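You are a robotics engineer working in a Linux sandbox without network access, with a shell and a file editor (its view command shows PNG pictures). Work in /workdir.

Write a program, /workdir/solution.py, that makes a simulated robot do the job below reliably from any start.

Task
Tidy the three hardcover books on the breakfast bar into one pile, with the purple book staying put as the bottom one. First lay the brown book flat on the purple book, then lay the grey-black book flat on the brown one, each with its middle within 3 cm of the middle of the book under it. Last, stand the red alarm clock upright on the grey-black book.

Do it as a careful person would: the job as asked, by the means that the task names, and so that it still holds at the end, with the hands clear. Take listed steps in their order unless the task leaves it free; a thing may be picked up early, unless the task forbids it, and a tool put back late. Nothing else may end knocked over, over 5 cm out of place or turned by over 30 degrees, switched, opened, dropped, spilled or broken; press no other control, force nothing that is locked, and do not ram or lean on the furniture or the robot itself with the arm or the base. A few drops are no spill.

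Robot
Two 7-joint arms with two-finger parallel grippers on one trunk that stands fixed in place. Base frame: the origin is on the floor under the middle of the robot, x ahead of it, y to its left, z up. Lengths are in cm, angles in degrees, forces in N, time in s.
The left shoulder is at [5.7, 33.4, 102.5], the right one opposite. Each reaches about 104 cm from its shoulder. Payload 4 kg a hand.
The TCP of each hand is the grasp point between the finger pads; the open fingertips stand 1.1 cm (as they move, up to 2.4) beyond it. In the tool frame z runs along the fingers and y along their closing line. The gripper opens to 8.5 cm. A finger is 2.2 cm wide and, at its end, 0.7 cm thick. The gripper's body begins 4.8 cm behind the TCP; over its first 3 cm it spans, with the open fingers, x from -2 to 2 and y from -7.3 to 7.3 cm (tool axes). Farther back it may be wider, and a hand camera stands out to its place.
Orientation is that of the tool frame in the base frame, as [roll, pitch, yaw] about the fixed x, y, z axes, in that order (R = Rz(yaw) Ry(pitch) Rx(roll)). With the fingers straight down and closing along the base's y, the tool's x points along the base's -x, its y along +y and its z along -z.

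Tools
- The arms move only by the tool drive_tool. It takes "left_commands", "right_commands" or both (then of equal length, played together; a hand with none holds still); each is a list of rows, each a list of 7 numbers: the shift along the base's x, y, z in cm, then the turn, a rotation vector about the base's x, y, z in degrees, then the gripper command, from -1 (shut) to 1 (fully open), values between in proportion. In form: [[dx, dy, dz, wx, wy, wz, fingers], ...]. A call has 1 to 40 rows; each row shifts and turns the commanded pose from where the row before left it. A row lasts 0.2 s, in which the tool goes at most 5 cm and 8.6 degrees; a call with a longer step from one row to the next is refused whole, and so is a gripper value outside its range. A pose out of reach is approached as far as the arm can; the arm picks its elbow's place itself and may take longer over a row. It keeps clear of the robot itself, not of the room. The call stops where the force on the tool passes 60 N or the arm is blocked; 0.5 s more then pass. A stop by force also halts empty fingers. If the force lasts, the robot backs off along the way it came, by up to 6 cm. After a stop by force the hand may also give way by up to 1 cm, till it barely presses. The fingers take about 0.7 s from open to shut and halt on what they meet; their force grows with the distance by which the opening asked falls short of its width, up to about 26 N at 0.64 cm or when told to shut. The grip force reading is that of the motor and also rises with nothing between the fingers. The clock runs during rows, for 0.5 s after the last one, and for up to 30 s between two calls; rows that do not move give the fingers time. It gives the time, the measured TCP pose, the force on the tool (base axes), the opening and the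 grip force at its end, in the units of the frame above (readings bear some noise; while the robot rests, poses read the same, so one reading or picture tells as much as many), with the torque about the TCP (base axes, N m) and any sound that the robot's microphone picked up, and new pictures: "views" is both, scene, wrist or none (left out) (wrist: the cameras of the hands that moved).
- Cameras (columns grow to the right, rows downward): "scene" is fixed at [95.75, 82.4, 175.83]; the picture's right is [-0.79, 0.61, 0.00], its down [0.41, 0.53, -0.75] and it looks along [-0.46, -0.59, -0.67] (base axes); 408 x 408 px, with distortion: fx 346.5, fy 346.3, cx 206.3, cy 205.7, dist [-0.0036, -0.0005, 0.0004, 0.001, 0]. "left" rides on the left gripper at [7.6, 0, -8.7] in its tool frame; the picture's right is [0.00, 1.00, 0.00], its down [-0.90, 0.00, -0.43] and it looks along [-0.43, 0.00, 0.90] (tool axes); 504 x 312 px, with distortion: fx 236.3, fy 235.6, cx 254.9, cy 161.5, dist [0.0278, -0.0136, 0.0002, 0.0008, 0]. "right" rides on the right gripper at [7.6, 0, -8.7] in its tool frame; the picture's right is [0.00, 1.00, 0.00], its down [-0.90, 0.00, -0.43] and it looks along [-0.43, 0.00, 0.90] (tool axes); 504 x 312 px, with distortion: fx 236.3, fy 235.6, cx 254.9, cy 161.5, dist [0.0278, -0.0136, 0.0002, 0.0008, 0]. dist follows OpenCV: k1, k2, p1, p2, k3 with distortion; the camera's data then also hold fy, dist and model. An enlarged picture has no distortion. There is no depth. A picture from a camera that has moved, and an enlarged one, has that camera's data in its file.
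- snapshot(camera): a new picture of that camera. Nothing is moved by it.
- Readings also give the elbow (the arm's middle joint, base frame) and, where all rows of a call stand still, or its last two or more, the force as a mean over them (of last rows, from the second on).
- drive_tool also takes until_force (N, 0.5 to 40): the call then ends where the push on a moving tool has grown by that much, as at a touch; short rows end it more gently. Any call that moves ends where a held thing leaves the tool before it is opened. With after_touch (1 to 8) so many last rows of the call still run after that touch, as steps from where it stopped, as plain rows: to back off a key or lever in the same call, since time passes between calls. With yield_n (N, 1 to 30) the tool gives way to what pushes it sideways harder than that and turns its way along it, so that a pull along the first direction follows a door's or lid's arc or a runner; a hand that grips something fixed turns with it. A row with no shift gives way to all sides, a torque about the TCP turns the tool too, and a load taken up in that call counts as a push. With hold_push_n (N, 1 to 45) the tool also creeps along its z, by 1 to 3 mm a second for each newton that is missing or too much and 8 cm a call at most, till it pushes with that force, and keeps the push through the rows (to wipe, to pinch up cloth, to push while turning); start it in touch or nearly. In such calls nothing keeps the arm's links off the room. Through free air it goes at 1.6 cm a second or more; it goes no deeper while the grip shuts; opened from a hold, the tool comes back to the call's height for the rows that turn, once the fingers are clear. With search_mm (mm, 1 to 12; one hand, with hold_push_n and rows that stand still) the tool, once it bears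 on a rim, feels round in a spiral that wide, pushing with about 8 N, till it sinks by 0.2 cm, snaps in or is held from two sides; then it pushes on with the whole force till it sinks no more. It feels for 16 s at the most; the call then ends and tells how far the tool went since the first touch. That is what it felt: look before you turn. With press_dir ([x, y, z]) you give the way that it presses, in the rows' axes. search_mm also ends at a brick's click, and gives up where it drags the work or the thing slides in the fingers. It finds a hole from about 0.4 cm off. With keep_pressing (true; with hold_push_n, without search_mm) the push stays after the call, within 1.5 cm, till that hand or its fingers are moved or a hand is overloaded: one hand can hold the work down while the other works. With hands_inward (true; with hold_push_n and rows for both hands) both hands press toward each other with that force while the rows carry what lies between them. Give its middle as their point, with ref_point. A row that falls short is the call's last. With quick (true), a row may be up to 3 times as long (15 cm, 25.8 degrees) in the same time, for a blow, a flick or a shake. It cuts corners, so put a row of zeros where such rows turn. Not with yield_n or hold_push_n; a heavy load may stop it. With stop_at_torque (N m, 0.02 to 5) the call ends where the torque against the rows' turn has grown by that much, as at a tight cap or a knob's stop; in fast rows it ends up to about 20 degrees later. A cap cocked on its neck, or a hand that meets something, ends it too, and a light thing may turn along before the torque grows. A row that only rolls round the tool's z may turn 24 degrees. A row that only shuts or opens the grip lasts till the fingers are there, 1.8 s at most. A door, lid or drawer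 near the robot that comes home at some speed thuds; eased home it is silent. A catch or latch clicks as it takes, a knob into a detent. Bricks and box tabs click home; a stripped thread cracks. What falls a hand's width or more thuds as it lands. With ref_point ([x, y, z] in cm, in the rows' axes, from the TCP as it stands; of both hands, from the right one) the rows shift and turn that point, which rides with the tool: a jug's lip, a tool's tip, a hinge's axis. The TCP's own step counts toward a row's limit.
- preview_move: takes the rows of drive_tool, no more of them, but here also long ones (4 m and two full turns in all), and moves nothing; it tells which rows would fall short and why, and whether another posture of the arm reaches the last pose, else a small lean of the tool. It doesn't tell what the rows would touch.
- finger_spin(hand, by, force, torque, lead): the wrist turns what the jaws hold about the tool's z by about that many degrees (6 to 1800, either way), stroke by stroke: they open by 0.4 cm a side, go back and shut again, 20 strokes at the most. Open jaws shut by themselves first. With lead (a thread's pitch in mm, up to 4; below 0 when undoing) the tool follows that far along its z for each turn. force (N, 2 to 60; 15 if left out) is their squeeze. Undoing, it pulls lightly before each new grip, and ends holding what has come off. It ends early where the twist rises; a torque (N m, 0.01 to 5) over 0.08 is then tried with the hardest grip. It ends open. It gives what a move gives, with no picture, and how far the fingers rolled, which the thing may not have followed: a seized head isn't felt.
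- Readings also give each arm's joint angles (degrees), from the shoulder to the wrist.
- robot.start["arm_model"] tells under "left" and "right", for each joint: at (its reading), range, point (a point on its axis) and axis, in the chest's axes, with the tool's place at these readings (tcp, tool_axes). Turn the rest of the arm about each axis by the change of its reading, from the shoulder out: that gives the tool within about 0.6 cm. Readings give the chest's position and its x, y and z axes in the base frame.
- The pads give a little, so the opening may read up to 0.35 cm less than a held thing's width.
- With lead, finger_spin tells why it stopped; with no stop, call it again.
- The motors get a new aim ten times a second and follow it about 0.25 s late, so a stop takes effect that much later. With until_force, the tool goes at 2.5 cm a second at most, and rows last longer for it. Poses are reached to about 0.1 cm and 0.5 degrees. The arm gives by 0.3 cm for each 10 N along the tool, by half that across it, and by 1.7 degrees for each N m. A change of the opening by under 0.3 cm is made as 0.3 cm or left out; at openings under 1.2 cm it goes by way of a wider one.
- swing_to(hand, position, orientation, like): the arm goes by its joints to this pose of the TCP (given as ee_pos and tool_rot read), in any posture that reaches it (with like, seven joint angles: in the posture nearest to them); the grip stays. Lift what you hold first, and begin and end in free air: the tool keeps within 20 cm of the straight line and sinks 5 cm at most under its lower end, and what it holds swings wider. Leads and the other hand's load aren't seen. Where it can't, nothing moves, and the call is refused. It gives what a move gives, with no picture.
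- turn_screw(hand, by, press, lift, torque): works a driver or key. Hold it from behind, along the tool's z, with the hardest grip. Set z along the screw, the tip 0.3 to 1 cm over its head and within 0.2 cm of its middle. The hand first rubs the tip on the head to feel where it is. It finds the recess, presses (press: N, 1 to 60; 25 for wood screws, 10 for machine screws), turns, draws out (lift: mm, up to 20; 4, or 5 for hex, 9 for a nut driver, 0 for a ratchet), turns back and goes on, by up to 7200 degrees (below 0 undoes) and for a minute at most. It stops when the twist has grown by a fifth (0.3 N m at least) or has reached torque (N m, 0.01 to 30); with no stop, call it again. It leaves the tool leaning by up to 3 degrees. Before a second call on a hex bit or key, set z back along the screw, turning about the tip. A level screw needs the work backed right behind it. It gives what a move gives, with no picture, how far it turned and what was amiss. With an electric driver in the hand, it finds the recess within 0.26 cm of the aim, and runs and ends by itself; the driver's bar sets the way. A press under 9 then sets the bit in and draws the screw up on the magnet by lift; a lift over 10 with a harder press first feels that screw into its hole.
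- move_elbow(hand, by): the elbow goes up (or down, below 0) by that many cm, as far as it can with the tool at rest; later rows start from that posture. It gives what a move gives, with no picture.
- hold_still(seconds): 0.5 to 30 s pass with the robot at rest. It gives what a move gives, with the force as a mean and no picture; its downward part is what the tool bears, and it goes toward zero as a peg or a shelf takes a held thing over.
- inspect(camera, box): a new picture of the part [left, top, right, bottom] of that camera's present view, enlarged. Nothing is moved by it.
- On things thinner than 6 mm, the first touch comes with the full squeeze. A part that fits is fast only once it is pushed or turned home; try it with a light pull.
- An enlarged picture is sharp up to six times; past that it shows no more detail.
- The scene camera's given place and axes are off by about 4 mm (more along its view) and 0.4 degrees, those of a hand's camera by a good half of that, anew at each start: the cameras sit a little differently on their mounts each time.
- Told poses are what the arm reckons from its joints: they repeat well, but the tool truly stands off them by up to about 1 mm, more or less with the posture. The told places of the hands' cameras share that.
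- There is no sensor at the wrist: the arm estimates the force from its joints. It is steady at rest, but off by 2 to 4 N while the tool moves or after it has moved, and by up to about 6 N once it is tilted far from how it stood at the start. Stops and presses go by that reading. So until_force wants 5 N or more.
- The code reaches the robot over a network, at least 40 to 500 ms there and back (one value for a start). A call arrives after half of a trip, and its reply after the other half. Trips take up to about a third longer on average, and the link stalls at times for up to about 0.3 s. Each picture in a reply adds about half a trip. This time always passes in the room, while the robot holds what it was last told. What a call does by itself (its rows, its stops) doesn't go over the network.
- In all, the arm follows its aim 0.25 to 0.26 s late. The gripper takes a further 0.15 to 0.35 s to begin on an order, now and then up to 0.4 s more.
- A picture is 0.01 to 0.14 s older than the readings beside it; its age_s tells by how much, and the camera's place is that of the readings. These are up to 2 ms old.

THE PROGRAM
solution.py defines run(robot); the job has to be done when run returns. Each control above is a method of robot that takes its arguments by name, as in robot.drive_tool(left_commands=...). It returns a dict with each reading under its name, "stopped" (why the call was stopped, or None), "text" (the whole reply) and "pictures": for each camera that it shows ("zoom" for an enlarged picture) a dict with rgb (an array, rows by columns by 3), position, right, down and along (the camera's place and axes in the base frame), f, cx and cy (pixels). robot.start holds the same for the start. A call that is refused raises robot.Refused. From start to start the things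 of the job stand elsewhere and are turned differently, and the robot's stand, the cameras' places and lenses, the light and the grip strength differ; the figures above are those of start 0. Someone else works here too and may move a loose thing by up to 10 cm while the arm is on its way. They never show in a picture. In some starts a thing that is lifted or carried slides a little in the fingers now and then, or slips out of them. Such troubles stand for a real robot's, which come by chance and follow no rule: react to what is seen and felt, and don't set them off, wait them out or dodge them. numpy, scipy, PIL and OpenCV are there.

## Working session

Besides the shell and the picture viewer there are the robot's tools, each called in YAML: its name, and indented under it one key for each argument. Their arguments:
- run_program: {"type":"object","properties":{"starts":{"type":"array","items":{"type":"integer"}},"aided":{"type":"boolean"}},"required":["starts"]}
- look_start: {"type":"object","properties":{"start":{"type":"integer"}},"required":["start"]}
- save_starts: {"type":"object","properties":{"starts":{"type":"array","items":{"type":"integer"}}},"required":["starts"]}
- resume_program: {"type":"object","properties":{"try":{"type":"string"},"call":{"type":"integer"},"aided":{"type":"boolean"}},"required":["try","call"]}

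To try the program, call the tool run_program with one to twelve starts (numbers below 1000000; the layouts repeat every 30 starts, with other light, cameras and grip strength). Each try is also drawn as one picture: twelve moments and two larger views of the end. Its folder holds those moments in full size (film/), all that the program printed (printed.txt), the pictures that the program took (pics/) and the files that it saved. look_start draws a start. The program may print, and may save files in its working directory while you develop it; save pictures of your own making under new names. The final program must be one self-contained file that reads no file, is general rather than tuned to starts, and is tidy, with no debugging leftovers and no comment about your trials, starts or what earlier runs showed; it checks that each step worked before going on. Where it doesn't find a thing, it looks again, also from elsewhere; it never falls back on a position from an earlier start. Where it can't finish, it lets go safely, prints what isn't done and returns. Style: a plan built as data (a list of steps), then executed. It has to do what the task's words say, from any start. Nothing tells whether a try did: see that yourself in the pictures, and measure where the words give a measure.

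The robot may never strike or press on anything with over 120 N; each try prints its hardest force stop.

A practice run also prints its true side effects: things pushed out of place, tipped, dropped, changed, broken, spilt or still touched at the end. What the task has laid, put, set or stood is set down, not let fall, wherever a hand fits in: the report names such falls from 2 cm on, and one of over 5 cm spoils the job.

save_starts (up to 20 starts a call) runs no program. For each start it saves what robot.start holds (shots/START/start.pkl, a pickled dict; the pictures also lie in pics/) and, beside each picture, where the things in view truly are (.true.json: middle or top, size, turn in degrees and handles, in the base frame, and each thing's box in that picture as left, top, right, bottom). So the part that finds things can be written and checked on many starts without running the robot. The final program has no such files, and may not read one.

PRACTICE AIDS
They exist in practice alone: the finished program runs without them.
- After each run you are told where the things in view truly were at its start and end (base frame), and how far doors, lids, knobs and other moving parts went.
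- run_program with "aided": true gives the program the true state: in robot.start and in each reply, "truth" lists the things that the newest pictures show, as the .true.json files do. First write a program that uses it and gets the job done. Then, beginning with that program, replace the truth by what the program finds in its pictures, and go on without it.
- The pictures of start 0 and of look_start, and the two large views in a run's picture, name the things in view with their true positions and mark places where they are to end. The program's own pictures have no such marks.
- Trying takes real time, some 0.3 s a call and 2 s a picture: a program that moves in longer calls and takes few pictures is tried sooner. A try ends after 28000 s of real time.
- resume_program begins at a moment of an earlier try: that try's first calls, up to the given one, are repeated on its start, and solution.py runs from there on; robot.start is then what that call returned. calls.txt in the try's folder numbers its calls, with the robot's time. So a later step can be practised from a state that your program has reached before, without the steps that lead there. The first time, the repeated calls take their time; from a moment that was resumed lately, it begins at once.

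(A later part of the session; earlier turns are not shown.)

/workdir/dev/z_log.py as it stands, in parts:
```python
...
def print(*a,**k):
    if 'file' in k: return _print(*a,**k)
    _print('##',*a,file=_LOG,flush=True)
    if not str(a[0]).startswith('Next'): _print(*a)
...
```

run_program:
  starts: [331,332,334,336,337,338,340,342,343,345,346,348]

```text
start 331: the program ran to its end; ended at 222 s after 118 calls; force stops 0; side effects: none; picture: runs/052_start331/film.png
truly, at the start (base frame, cm): book middle [66.8, 29.5, 93.2], turned -46.0 degrees; book middle [66.5, 2.6, 93.0], turned 0.0 degrees; book middle [66.0, -27.0, 93.1], turned 0.0 degrees; alarm clock middle [85.5, 11.0, 99.1], turned 89.0 degrees
truly, at the end (base frame, cm): book middle [66.7, 2.7, 96.1], turned 1.0 degrees; book middle [66.5, 2.6, 93.0], turned 0.0 degrees; book middle [66.9, 2.4, 99.4], turned 0.0 degrees; alarm clock middle [67.1, 2.8, 108.6], turned 84.0 degrees
truly, parts that move: kitchen scale tare button slides from 0 (shut) to 2 (open) mm: -0 at the start, -0 to -0 on the way, -0 at the end
Next: lay the brown book on the purple book
Next: centre the brown book on the purple book
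Next: lay the grey-black book on the brown book
Next: centre the grey-black book on the brown book
Next: stand the alarm clock on the grey-black book
Done: the books are piled and the clock stands on them.

start 332: the program ran to its end; ended at 216 s after 133 calls; force stops 0; side effects: none; picture: runs/052_start332/film.png
truly, at the start (base frame, cm): book middle [66.8, 29.5, 93.2], turned -46.0 degrees; book middle [66.5, 2.6, 93.0], turned 0.0 degrees; book middle [66.0, -27.0, 93.1], turned 0.0 degrees; alarm clock middle [84.2, -4.7, 99.1], turned 5.0 degrees
truly, at the end (base frame, cm): book middle [66.7, 2.9, 96.1], turned -2.0 degrees; book middle [66.5, 2.6, 93.0], turned -2.0 degrees; book middle [66.4, 3.0, 99.4], turned -2.0 degrees; alarm clock middle [66.6, 2.8, 108.6], turned 51.0 degrees
truly, parts that move: kitchen scale tare button slides from 0 (shut) to 2 (open) mm: -0 at the start, -0 to -0 on the way, -0 at the end; kitchen faucet tap lever turns from 0 (shut) to 40 (open) degrees: -0 at the start, -0 to -0 on the way, -0 at the end; kitchen faucet spout turns from 0 (shut) to 60 (open) degrees: 40 at the start, 40 to 40 on the way, 40 at the end
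Next: lay the brown book on the purple book
Next: centre the brown book on the purple book
Next: lay the grey-black book on the brown book
Next: centre the grey-black book on the brown book
Next: turn the alarm clock's handle toward a hand
Next: stand the alarm clock on the grey-black book
Done: the books are piled and the clock stands on them.

start 334: the program ran to its end; ended at 207 s after 116 calls; force stops 0; side effects: none; picture: runs/052_start334/film.png
truly, at the start (base frame, cm): book middle [61.8, 24.5, 93.2], turned -46.0 degrees; book middle [61.5, -2.4, 93.0], turned 0.0 degrees; book middle [61.0, -32.0, 93.1], turned 0.0 degrees; alarm clock middle [76.4, 6.3, 99.1], turned -126.0 degrees
truly, at the end (base frame, cm): book middle [60.9, -2.0, 96.1], turned -4.0 degrees; book middle [61.5, -2.4, 93.0], turned -3.0 degrees; book middle [61.0, -1.5, 99.4], turned -4.0 degrees; alarm clock middle [61.1, -1.7, 108.6], turned -125.0 degrees
truly, parts that move: kitchen scale tare button slides from 0 (shut) to 2 (open) mm: -0 at the start, -0 to -0 on the way, -0 at the end
Next: lay the brown book on the purple book
Next: centre the brown book on the purple book
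Next: lay the grey-black book on the brown book
Next: centre the grey-black book on the brown book
Next: stand the alarm clock on the grey-black book
Done: the books are piled and the clock stands on them.

start 336: the program ran to its end; ended at 316 s after 168 calls; force stops 0; side effects: none; picture: runs/052_start336/film.png
truly, at the start (base frame, cm): book middle [66.8, 34.5, 93.2], turned -46.0 degrees; book middle [66.5, 7.6, 93.0], turned 0.0 degrees; book middle [66.0, -22.0, 93.1], turned 0.0 degrees; alarm clock middle [81.6, 20.0, 99.1], turned 158.0 degrees
truly, at the end (base frame, cm): book middle [66.4, 7.5, 96.1], turned 1.0 degrees; book middle [66.5, 7.6, 93.0], turned 1.0 degrees; book middle [66.1, 7.3, 99.4], turned 1.0 degrees; alarm clock middle [65.7, 7.6, 108.6], turned 119.0 degrees
truly, parts that move: kitchen scale tare button slides from 0 (shut) to 2 (open) mm: -0 at the start, -0 to -0 on the way, -0 at the end
Next: lay the brown book on the purple book
Next: centre the brown book on the purple book
Next: lay the grey-black book on the brown book
Trouble: the spine of the grey-black book is no longer within reach
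Next: lay the grey-black book on the brown book
Next: lay the grey-black book on the brown book
Next: lay the grey-black book on the brown book
Next: centre the grey-black book on the brown book
Next: turn the alarm clock's handle toward a hand
Next: stand the alarm clock on the grey-black book
Done: the books are piled and the clock stands on them.

start 337: the program ran to its end; ended at 233 s after 116 calls; force stops 0; side effects: none; picture: runs/052_start337/film.png
truly, at the start (base frame, cm): book middle [61.8, 29.5, 93.2], turned -46.0 degrees; book middle [61.5, 2.6, 93.0], turned 0.0 degrees; book middle [61.0, -27.0, 93.1], turned 0.0 degrees; alarm clock middle [77.6, 23.9, 99.1], turned 26.0 degrees
truly, at the end (base frame, cm): book middle [61.3, 2.6, 96.1], turned 5.0 degrees; book middle [61.5, 2.6, 93.0], turned 2.0 degrees; book middle [61.5, 2.1, 99.4], turned 6.0 degrees; alarm clock middle [61.7, 1.5, 108.6], turned 30.0 degrees
truly, parts that move: kitchen scale tare button slides from 0 (shut) to 2 (open) mm: -0 at the start, -0 to -0 on the way, -0 at the end
Next: lay the brown book on the purple book
Next: centre the brown book on the purple book
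Next: lay the grey-black book on the brown book
Next: centre the grey-black book on the brown book
Next: stand the alarm clock on the grey-black book
Done: the books are piled and the clock stands on them.

start 338: the program ran to its end; ended at 245 s after 135 calls; force stops 0; side effects: none; picture: runs/052_start338/film.png
truly, at the start (base frame, cm): book middle [71.8, 24.5, 93.2], turned -46.0 degrees; book middle [71.5, -2.4, 93.0], turned 0.0 degrees; book middle [71.0, -32.0, 93.1], turned 0.0 degrees; alarm clock middle [90.4, -10.5, 99.1], turned -21.0 degrees
truly, at the end (base frame, cm): book middle [71.0, -2.7, 96.1], turned -2.0 degrees; book middle [71.5, -2.4, 93.0], turned 0.0 degrees; book middle [71.3, -2.4, 99.4], turned -2.0 degrees; alarm clock middle [70.9, -2.2, 108.6], turned -42.0 degrees
truly, parts that move: kitchen scale tare button slides from 0 (shut) to 2 (open) mm: -0 at the start, -0 to -0 on the way, -0 at the end; kitchen faucet tap lever turns from 0 (shut) to 40 (open) degrees: -0 at the start, -0 to -0 on the way, -0 at the end
Next: lay the brown book on the purple book
Next: centre the brown book on the purple book
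Next: lay the grey-black book on the brown book
Next: centre the grey-black book on the brown book
Next: turn the alarm clock's handle toward a hand
Next: stand the alarm clock on the grey-black book
Done: the books are piled and the clock stands on them.

start 340: the program ran to its end; ended at 247 s after 140 calls; force stops 0; side effects: none; picture: runs/052_start340/film.png
truly, at the start (base frame, cm): book middle [66.8, 29.5, 93.2], turned -46.0 degrees; book middle [66.5, 2.6, 93.0], turned 0.0 degrees; book middle [66.0, -27.0, 93.1], turned 0.0 degrees; alarm clock middle [80.0, -21.9, 99.1], turned 61.0 degrees
truly, at the end (base frame, cm): book middle [66.5, 2.6, 96.1], turned 2.0 degrees; book middle [66.5, 2.6, 93.0], turned 1.0 degrees; book middle [66.2, 2.3, 99.4], turned 2.0 degrees; alarm clock middle [66.1, 2.2, 108.6], turned 63.0 degrees
truly, parts that move: kitchen scale tare button slides from 0 (shut) to 2 (open) mm: -0 at the start, -0 to -0 on the way, -0 at the end; kitchen faucet tap lever turns from 0 (shut) to 40 (open) degrees: -0 at the start, -0 to -0 on the way, -0 at the end
Next: lay the brown book on the purple book
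Trouble: the spine of the brown book is no longer within reach
Next: lay the brown book on the purple book
Next: lay the brown book on the purple book
Next: centre the brown book on the purple book
Next: lay the grey-black book on the brown book
Next: centre the grey-black book on the brown book
Next: stand the alarm clock on the grey-black book
Done: the books are piled and the clock stands on them.

start 342: the program ran to its end; ended at 253 s after 148 calls; force stops 0; side effects: none; picture: runs/052_start342/film.png
truly, at the start (base frame, cm): book middle [61.8, 29.5, 93.2], turned -46.0 degrees; book middle [61.5, 2.6, 93.0], turned 0.0 degrees; book middle [61.0, -27.0, 93.1], turned 0.0 degrees; alarm clock middle [76.1, 14.6, 99.1], turned -151.0 degrees
truly, at the end (base frame, cm): book middle [61.5, 2.6, 96.1], turned 4.0 degrees; book middle [61.5, 2.6, 93.0], turned 1.0 degrees; book middle [61.7, 2.1, 99.4], turned 5.0 degrees; alarm clock middle [62.1, 2.2, 108.6], turned -149.0 degrees
truly, parts that move: kitchen scale tare button slides from 0 (shut) to 2 (open) mm: -0 at the start, -0 to -0 on the way, -0 at the end
Next: lay the brown book on the purple book
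Trouble: the spine of the brown book is no longer within reach
Next: lay the brown book on the purple book
Next: lay the brown book on the purple book
Next: lay the brown book on the purple book
Next: centre the brown book on the purple book
Next: lay the grey-black book on the brown book
Next: centre the grey-black book on the brown book
Next: stand the alarm clock on the grey-black book
Done: the books are piled and the clock stands on them.

start 343: the program ran to its end; ended at 217 s after 118 calls; force stops 0; side effects: none; picture: runs/052_start343/film.png
truly, at the start (base frame, cm): book middle [66.8, 34.5, 93.2], turned -46.0 degrees; book middle [66.5, 7.6, 93.0], turned 0.0 degrees; book middle [66.0, -22.0, 93.1], turned 0.0 degrees; alarm clock middle [84.4, -0.8, 99.1], turned -162.0 degrees
truly, at the end (base frame, cm): book middle [66.3, 7.6, 96.1], turned 1.0 degrees; book middle [66.5, 7.6, 93.0], turned 0.0 degrees; book middle [66.3, 7.7, 99.4], turned 2.0 degrees; alarm clock middle [65.8, 7.1, 108.6], turned -150.0 degrees
truly, parts that move: kitchen scale tare button slides from 0 (shut) to 2 (open) mm: -0 at the start, -0 to -0 on the way, -0 at the end; kitchen faucet tap lever turns from 0 (shut) to 40 (open) degrees: -0 at the start, -0 to -0 on the way, -0 at the end; kitchen faucet spout turns from 0 (shut) to 60 (open) degrees: 40 at the start, 40 to 40 on the way, 40 at the end
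Next: lay the brown book on the purple book
Next: centre the brown book on the purple book
Next: lay the grey-black book on the brown book
Next: centre the grey-black book on the brown book
Next: stand the alarm clock on the grey-black book
Done: the books are piled and the clock stands on them.

start 345: the program ran to its end; ended at 224 s after 130 calls; force stops 0; side effects: none; picture: runs/052_start345/film.png
truly, at the start (base frame, cm): book middle [66.8, 29.5, 93.2], turned -46.0 degrees; book middle [66.5, 2.6, 93.0], turned 0.0 degrees; book middle [66.0, -27.0, 93.1], turned 0.0 degrees; alarm clock middle [79.9, -14.4, 99.1], turned 6.0 degrees
truly, at the end (base frame, cm): book middle [66.6, 2.2, 96.1], turned 4.0 degrees; book middle [66.5, 2.6, 93.0], turned 2.0 degrees; book middle [66.4, 2.1, 99.4], turned 5.0 degrees; alarm clock middle [66.6, 1.5, 108.6], turned 52.0 degrees
truly, parts that move: kitchen scale tare button slides from 0 (shut) to 2 (open) mm: -0 at the start, -0 to -0 on the way, -0 at the end; kitchen faucet tap lever turns from 0 (shut) to 40 (open) degrees: -0 at the start, -0 to -0 on the way, -0 at the end
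Next: lay the brown book on the purple book
Next: centre the brown book on the purple book
Next: lay the grey-black book on the brown book
Next: centre the grey-black book on the brown book
Next: turn the alarm clock's handle toward a hand
Next: stand the alarm clock on the grey-black book
Done: the books are piled and the clock stands on them.

start 346: the program ran to its end; ended at 225 s after 135 calls; force stops 0; side effects: none; picture: runs/052_start346/film.png
truly, at the start (base frame, cm): book middle [71.8, 24.5, 93.2], turned -46.0 degrees; book middle [71.5, -2.4, 93.0], turned 0.0 degrees; book middle [71.0, -32.0, 93.1], turned 0.0 degrees; alarm clock middle [86.7, 9.4, 99.1], turned 157.0 degrees
truly, at the end (base frame, cm): book middle [71.5, -2.5, 96.1], turned 2.0 degrees; book middle [71.5, -2.4, 93.0], turned 1.0 degrees; book middle [71.5, -2.6, 99.4], turned 3.0 degrees; alarm clock middle [71.1, -2.8, 108.6], turned 130.0 degrees
truly, parts that move: kitchen scale tare button slides from 0 (shut) to 2 (open) mm: -0 at the start, -0 to -0 on the way, -0 at the end
Next: lay the brown book on the purple book
Next: centre the brown book on the purple book
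Next: lay the grey-black book on the brown book
Next: centre the grey-black book on the brown book
Next: turn the alarm clock's handle toward a hand
Next: stand the alarm clock on the grey-black book
Done: the books are piled and the clock stands on them.

start 348: the program ran to its end; ended at 203 s after 118 calls; force stops 0; side effects: none; picture: runs/052_start348/film.png
truly, at the start (base frame, cm): book middle [66.8, 34.5, 93.2], turned -46.0 degrees; book middle [66.5, 7.6, 93.0], turned 0.0 degrees; book middle [66.0, -22.0, 93.1], turned 0.0 degrees; alarm clock middle [81.4, 16.8, 99.1], turned -137.0 degrees
truly, at the end (base frame, cm): book middle [66.5, 7.5, 96.1], turned 3.0 degrees; book middle [66.5, 7.6, 93.0], turned 1.0 degrees; book middle [66.7, 7.2, 99.4], turned 3.0 degrees; alarm clock middle [66.7, 7.4, 108.6], turned -134.0 degrees
truly, parts that move: kitchen scale tare button slides from 0 (shut) to 2 (open) mm: -0 at the start, -0 to -0 on the way, -0 at the end
Next: lay the brown book on the purple book
Next: centre the brown book on the purple book
Next: lay the grey-black book on the brown book
Next: centre the grey-black book on the brown book
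Next: stand the alarm clock on the grey-black book
Done: the books are piled and the clock stands on them.
```

run_program:
  starts: [350,351,353,355,357,359]

```text
start 350: the program ran to its end; ended at 217 s after 137 calls; force stops 0; side effects: none; picture: runs/053_start350/film.png
truly, at the start (base frame, cm): book middle [61.8, 29.5, 93.2], turned -46.0 degrees; book middle [61.5, 2.6, 93.0], turned 0.0 degrees; book middle [61.0, -27.0, 93.1], turned 0.0 degrees; alarm clock middle [77.3, 11.0, 99.1], turned -67.0 degrees
truly, at the end (base frame, cm): book middle [61.6, 2.8, 96.1], turned 2.0 degrees; book middle [61.5, 2.6, 93.0], turned 0.0 degrees; book middle [61.1, 2.3, 99.4], turned 1.0 degrees; alarm clock middle [61.2, 2.5, 108.6], turned -64.0 degrees
truly, parts that move: kitchen scale tare button slides from 0 (shut) to 2 (open) mm: -0 at the start, -0 to -0 on the way, -0 at the end
Next: lay the brown book on the purple book
Trouble: the spine of the brown book is no longer within reach
Next: lay the brown book on the purple book
Next: lay the brown book on the purple book
Next: centre the brown book on the purple book
Next: lay the grey-black book on the brown book
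Next: centre the grey-black book on the brown book
Next: stand the alarm clock on the grey-black book
Done: the books are piled and the clock stands on them.

start 351: the program ran to its end; ended at 224 s after 121 calls; force stops 0; side effects: none; picture: runs/053_start351/film.png
truly, at the start (base frame, cm): book middle [71.8, 24.5, 93.2], turned -46.0 degrees; book middle [71.5, -2.4, 93.0], turned 0.0 degrees; book middle [71.0, -32.0, 93.1], turned 0.0 degrees; alarm clock middle [86.6, -8.6, 99.1], turned -144.0 degrees
truly, at the end (base frame, cm): book middle [71.3, -2.5, 96.1], turned 1.0 degrees; book middle [71.5, -2.4, 93.0], turned 1.0 degrees; book middle [71.4, -2.4, 99.4], turned 3.0 degrees; alarm clock middle [71.0, -3.1, 108.6], turned -137.0 degrees
truly, parts that move: kitchen scale tare button slides from 0 (shut) to 2 (open) mm: -0 at the start, -0 to -0 on the way, -0 at the end; kitchen faucet tap lever turns from 0 (shut) to 40 (open) degrees: -0 at the start, -0 to -0 on the way, -0 at the end
Next: lay the brown book on the purple book
Next: centre the brown book on the purple book
Next: lay the grey-black book on the brown book
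Next: centre the grey-black book on the brown book
Next: stand the alarm clock on the grey-black book
Done: the books are piled and the clock stands on them.

start 353: the program ran to its end; ended at 221 s after 120 calls; force stops 0; side effects: none; picture: runs/053_start353/film.png
truly, at the start (base frame, cm): book middle [71.8, 29.5, 93.2], turned -46.0 degrees; book middle [71.5, 2.6, 93.0], turned 0.0 degrees; book middle [71.0, -27.0, 93.1], turned 0.0 degrees; alarm clock middle [88.1, -0.5, 99.1], turned 149.0 degrees
truly, at the end (base frame, cm): book middle [71.1, 2.4, 96.1], turned -7.0 degrees; book middle [71.5, 2.6, 93.0], turned -2.0 degrees; book middle [71.3, 3.0, 99.4], turned -10.0 degrees; alarm clock middle [71.3, 4.6, 108.6], turned 133.0 degrees
truly, parts that move: kitchen scale tare button slides from 0 (shut) to 2 (open) mm: -0 at the start, -0 to -0 on the way, -0 at the end; kitchen faucet tap lever turns from 0 (shut) to 40 (open) degrees: -0 at the start, -0 to -0 on the way, -0 at the end
Next: lay the brown book on the purple book
Next: centre the brown book on the purple book
Next: lay the grey-black book on the brown book
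Next: centre the grey-black book on the brown book
Next: stand the alarm clock on the grey-black book
Done: the books are piled and the clock stands on them.

start 355: the program ran to its end; ended at 273 s after 148 calls; force stops 0; side effects: none; picture: runs/053_start355/film.png
truly, at the start (base frame, cm): book middle [61.8, 29.5, 93.2], turned -46.0 degrees; book middle [61.5, 2.6, 93.0], turned 0.0 degrees; book middle [61.0, -27.0, 93.1], turned 0.0 degrees; alarm clock middle [77.2, 5.7, 99.1], turned -39.0 degrees
truly, at the end (base frame, cm): book middle [61.5, 2.7, 96.1], turned -1.0 degrees; book middle [61.5, 2.6, 93.0], turned -1.0 degrees; book middle [61.4, 2.7, 99.4], turned -1.0 degrees; alarm clock middle [61.2, 2.6, 108.6], turned -41.0 degrees
truly, parts that move: kitchen scale tare button slides from 0 (shut) to 2 (open) mm: -0 at the start, -0 to -0 on the way, -0 at the end
Next: lay the brown book on the purple book
Next: centre the brown book on the purple book
Next: lay the grey-black book on the brown book
Trouble: the grey-black book is not seen where it lay
Next: lay the grey-black book on the brown book
Next: lay the grey-black book on the brown book
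Next: lay the grey-black book on the brown book
Next: centre the grey-black book on the brown book
Next: stand the alarm clock on the grey-black book
Done: the books are piled and the clock stands on them.

start 357: the program ran to its end; ended at 264 s after 149 calls; force stops 0; side effects: none; picture: runs/053_start357/film.png
truly, at the start (base frame, cm): book middle [66.8, 29.5, 93.2], turned -46.0 degrees; book middle [66.5, 2.6, 93.0], turned 0.0 degrees; book middle [66.0, -27.0, 93.1], turned 0.0 degrees; alarm clock middle [85.4, -6.0, 99.1], turned -56.0 degrees
truly, at the end (base frame, cm): book middle [66.1, 2.5, 96.1], turned -1.0 degrees; book middle [66.5, 2.6, 93.0], turned 0.0 degrees; book middle [66.0, 2.7, 99.4], turned -1.0 degrees; alarm clock middle [65.8, 2.7, 108.6], turned -54.0 degrees
truly, parts that move: kitchen scale tare button slides from 0 (shut) to 2 (open) mm: -0 at the start, -0 to -0 on the way, -0 at the end; kitchen faucet tap lever turns from 0 (shut) to 40 (open) degrees: -0 at the start, -0 to -0 on the way, -0 at the end; kitchen faucet spout turns from 0 (shut) to 60 (open) degrees: 40 at the start, 40 to 40 on the way, 40 at the end
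Next: lay the brown book on the purple book
Next: centre the brown book on the purple book
Next: lay the grey-black book on the brown book
Trouble: the spine of the grey-black book is no longer within reach
Next: lay the grey-black book on the brown book
Next: lay the grey-black book on the brown book
Next: lay the grey-black book on the brown book
Next: centre the grey-black book on the brown book
Next: stand the alarm clock on the grey-black book
Done: the books are piled and the clock stands on them.

start 359: the program ran to its end; ended at 238 s after 139 calls; force stops 0; side effects: none; picture: runs/053_start359/film.png
truly, at the start (base frame, cm): book middle [66.8, 24.5, 93.2], turned -46.0 degrees; book middle [66.5, -2.4, 93.0], turned 0.0 degrees; book middle [66.0, -32.0, 93.1], turned 0.0 degrees; alarm clock middle [85.8, -1.2, 99.1], turned -64.0 degrees
truly, at the end (base frame, cm): book middle [66.0, -2.2, 96.1], turned -2.0 degrees; book middle [66.5, -2.4, 93.0], turned -1.0 degrees; book middle [65.7, -2.2, 99.4], turned -4.0 degrees; alarm clock middle [65.8, -1.5, 108.6], turned -64.0 degrees
truly, parts that move: kitchen scale tare button slides from 0 (shut) to 2 (open) mm: -0 at the start, -0 to -0 on the way, -0 at the end; kitchen faucet tap lever turns from 0 (shut) to 40 (open) degrees: -0 at the start, -0 to -0 on the way, -0 at the end
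Next: lay the brown book on the purple book
Trouble: the spine of the brown book is no longer within reach
Next: lay the brown book on the purple book
Next: lay the brown book on the purple book
Next: centre the brown book on the purple book
Next: lay the grey-black book on the brown book
Next: centre the grey-black book on the brown book
Next: stand the alarm clock on the grey-black book
Done: the books are piled and the clock stands on them.
```

```bash
cd /workdir && python3 - <<'E'
import glob
from PIL import Image, ImageDraw
runs=sorted(glob.glob('runs/05[123]_start*'))
W=250
m=Image.new('RGB',(W*6,W*5))
for i,r in enumerate(runs):
    f=sorted(glob.glob(r+'/film/*'))[-1]
    im=Image.open(f).convert('RGB'); s=im.size
    im=im.resize((W,W)); ImageDraw.Draw(im).text((3,3),r[-3:],fill='yellow'); m.paste(im,((i%6)*W,(i//6)*W))
m.save('/tmp/ends.png'); print(len(runs),s)
E
for r in runs/05[123]_start*; do cmp -s $r/solution.py solution.py || echo differs $r; done; grep -l Trouble runs/05[123]_start*/printed.txt | wc -l; grep -h Trouble runs/05[123]_start*/printed.txt | sort | uniq -c; md5sum solution.py
```

```text
30 (640, 400)
10
      1 Trouble: the grey-black book has slipped in the fingers
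      1 Trouble: the grey-black book is not seen where it lay
      5 Trouble: the spine of the brown book is no longer within reach
      3 Trouble: the spine of the grey-black book is no longer within reach
64f4febcde15baa0de88149193b6e905  solution.py
```

View /tmp/ends.png

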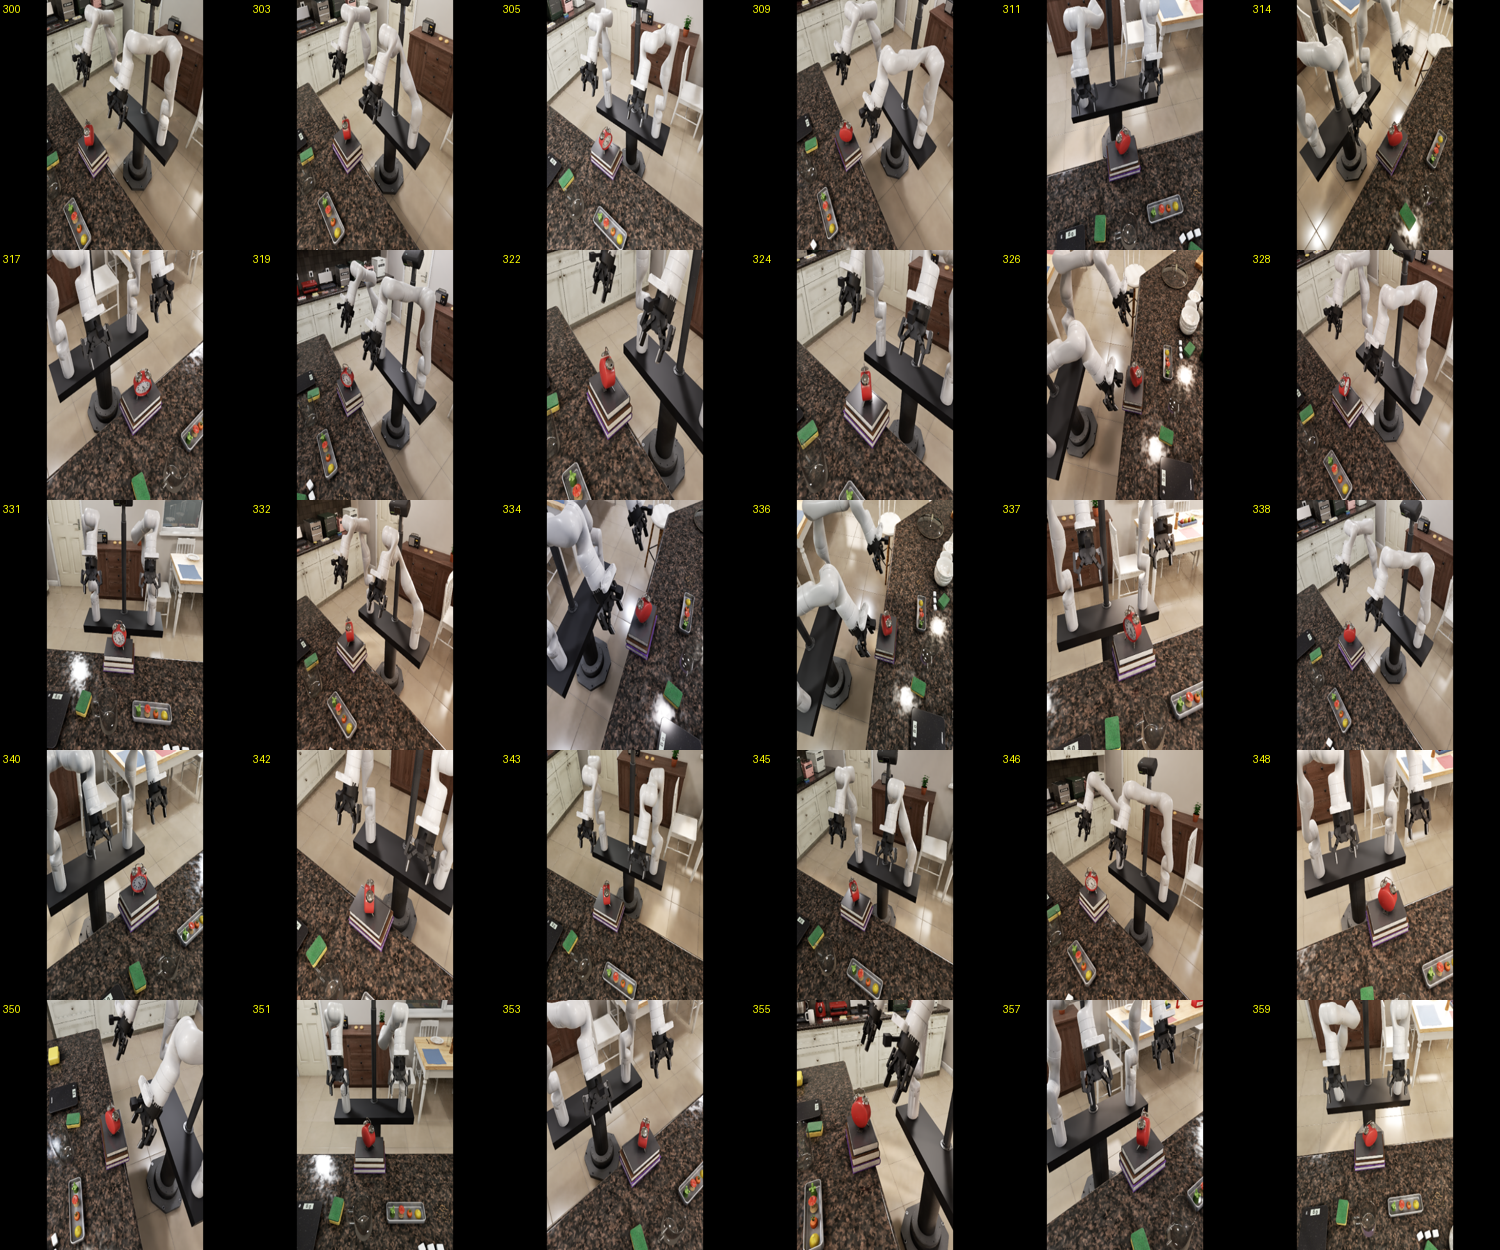

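View /workdir/runs/053_start355/film.png

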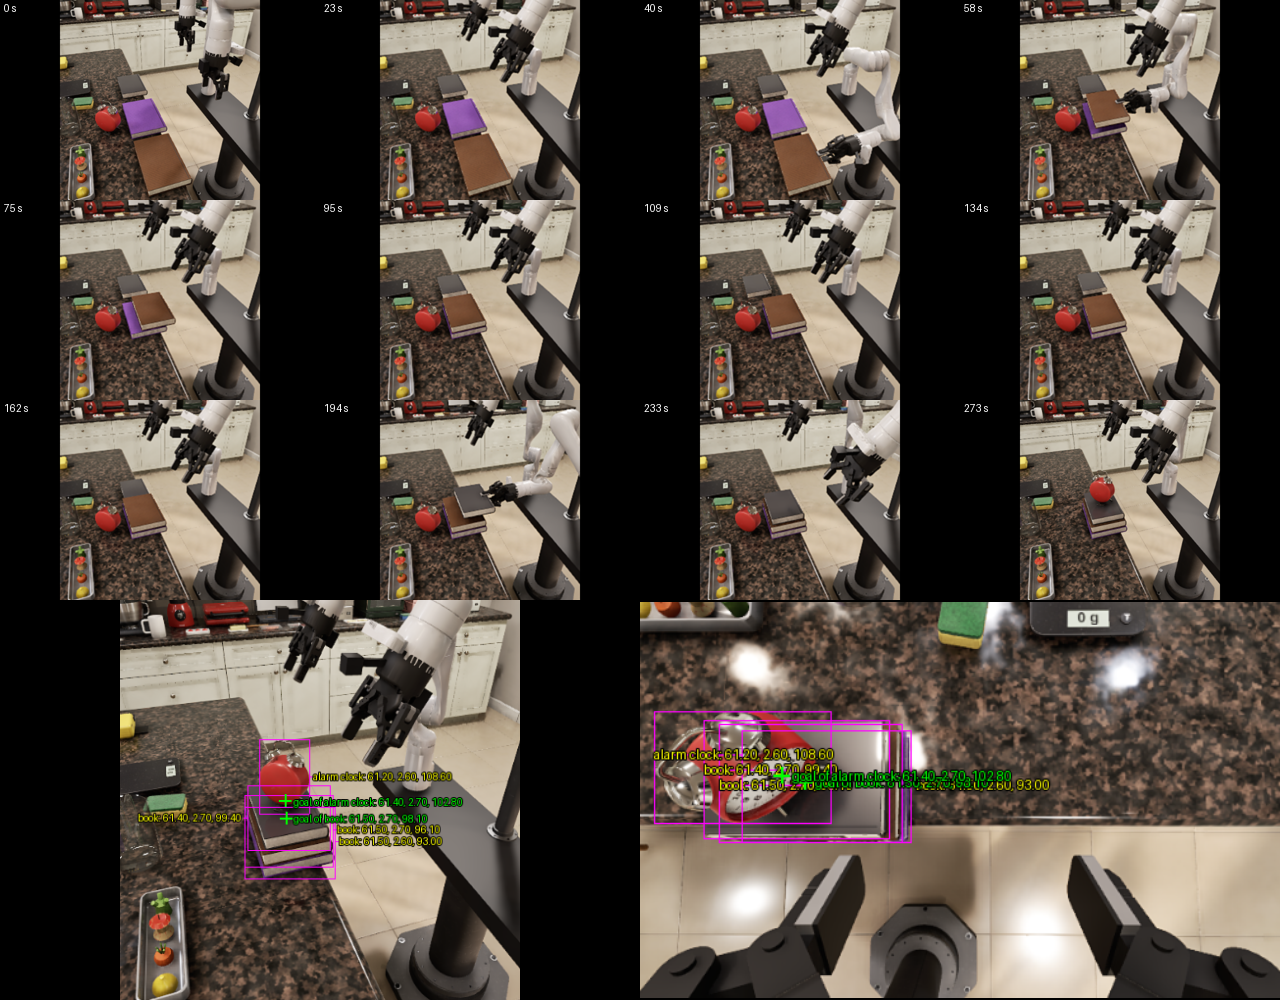

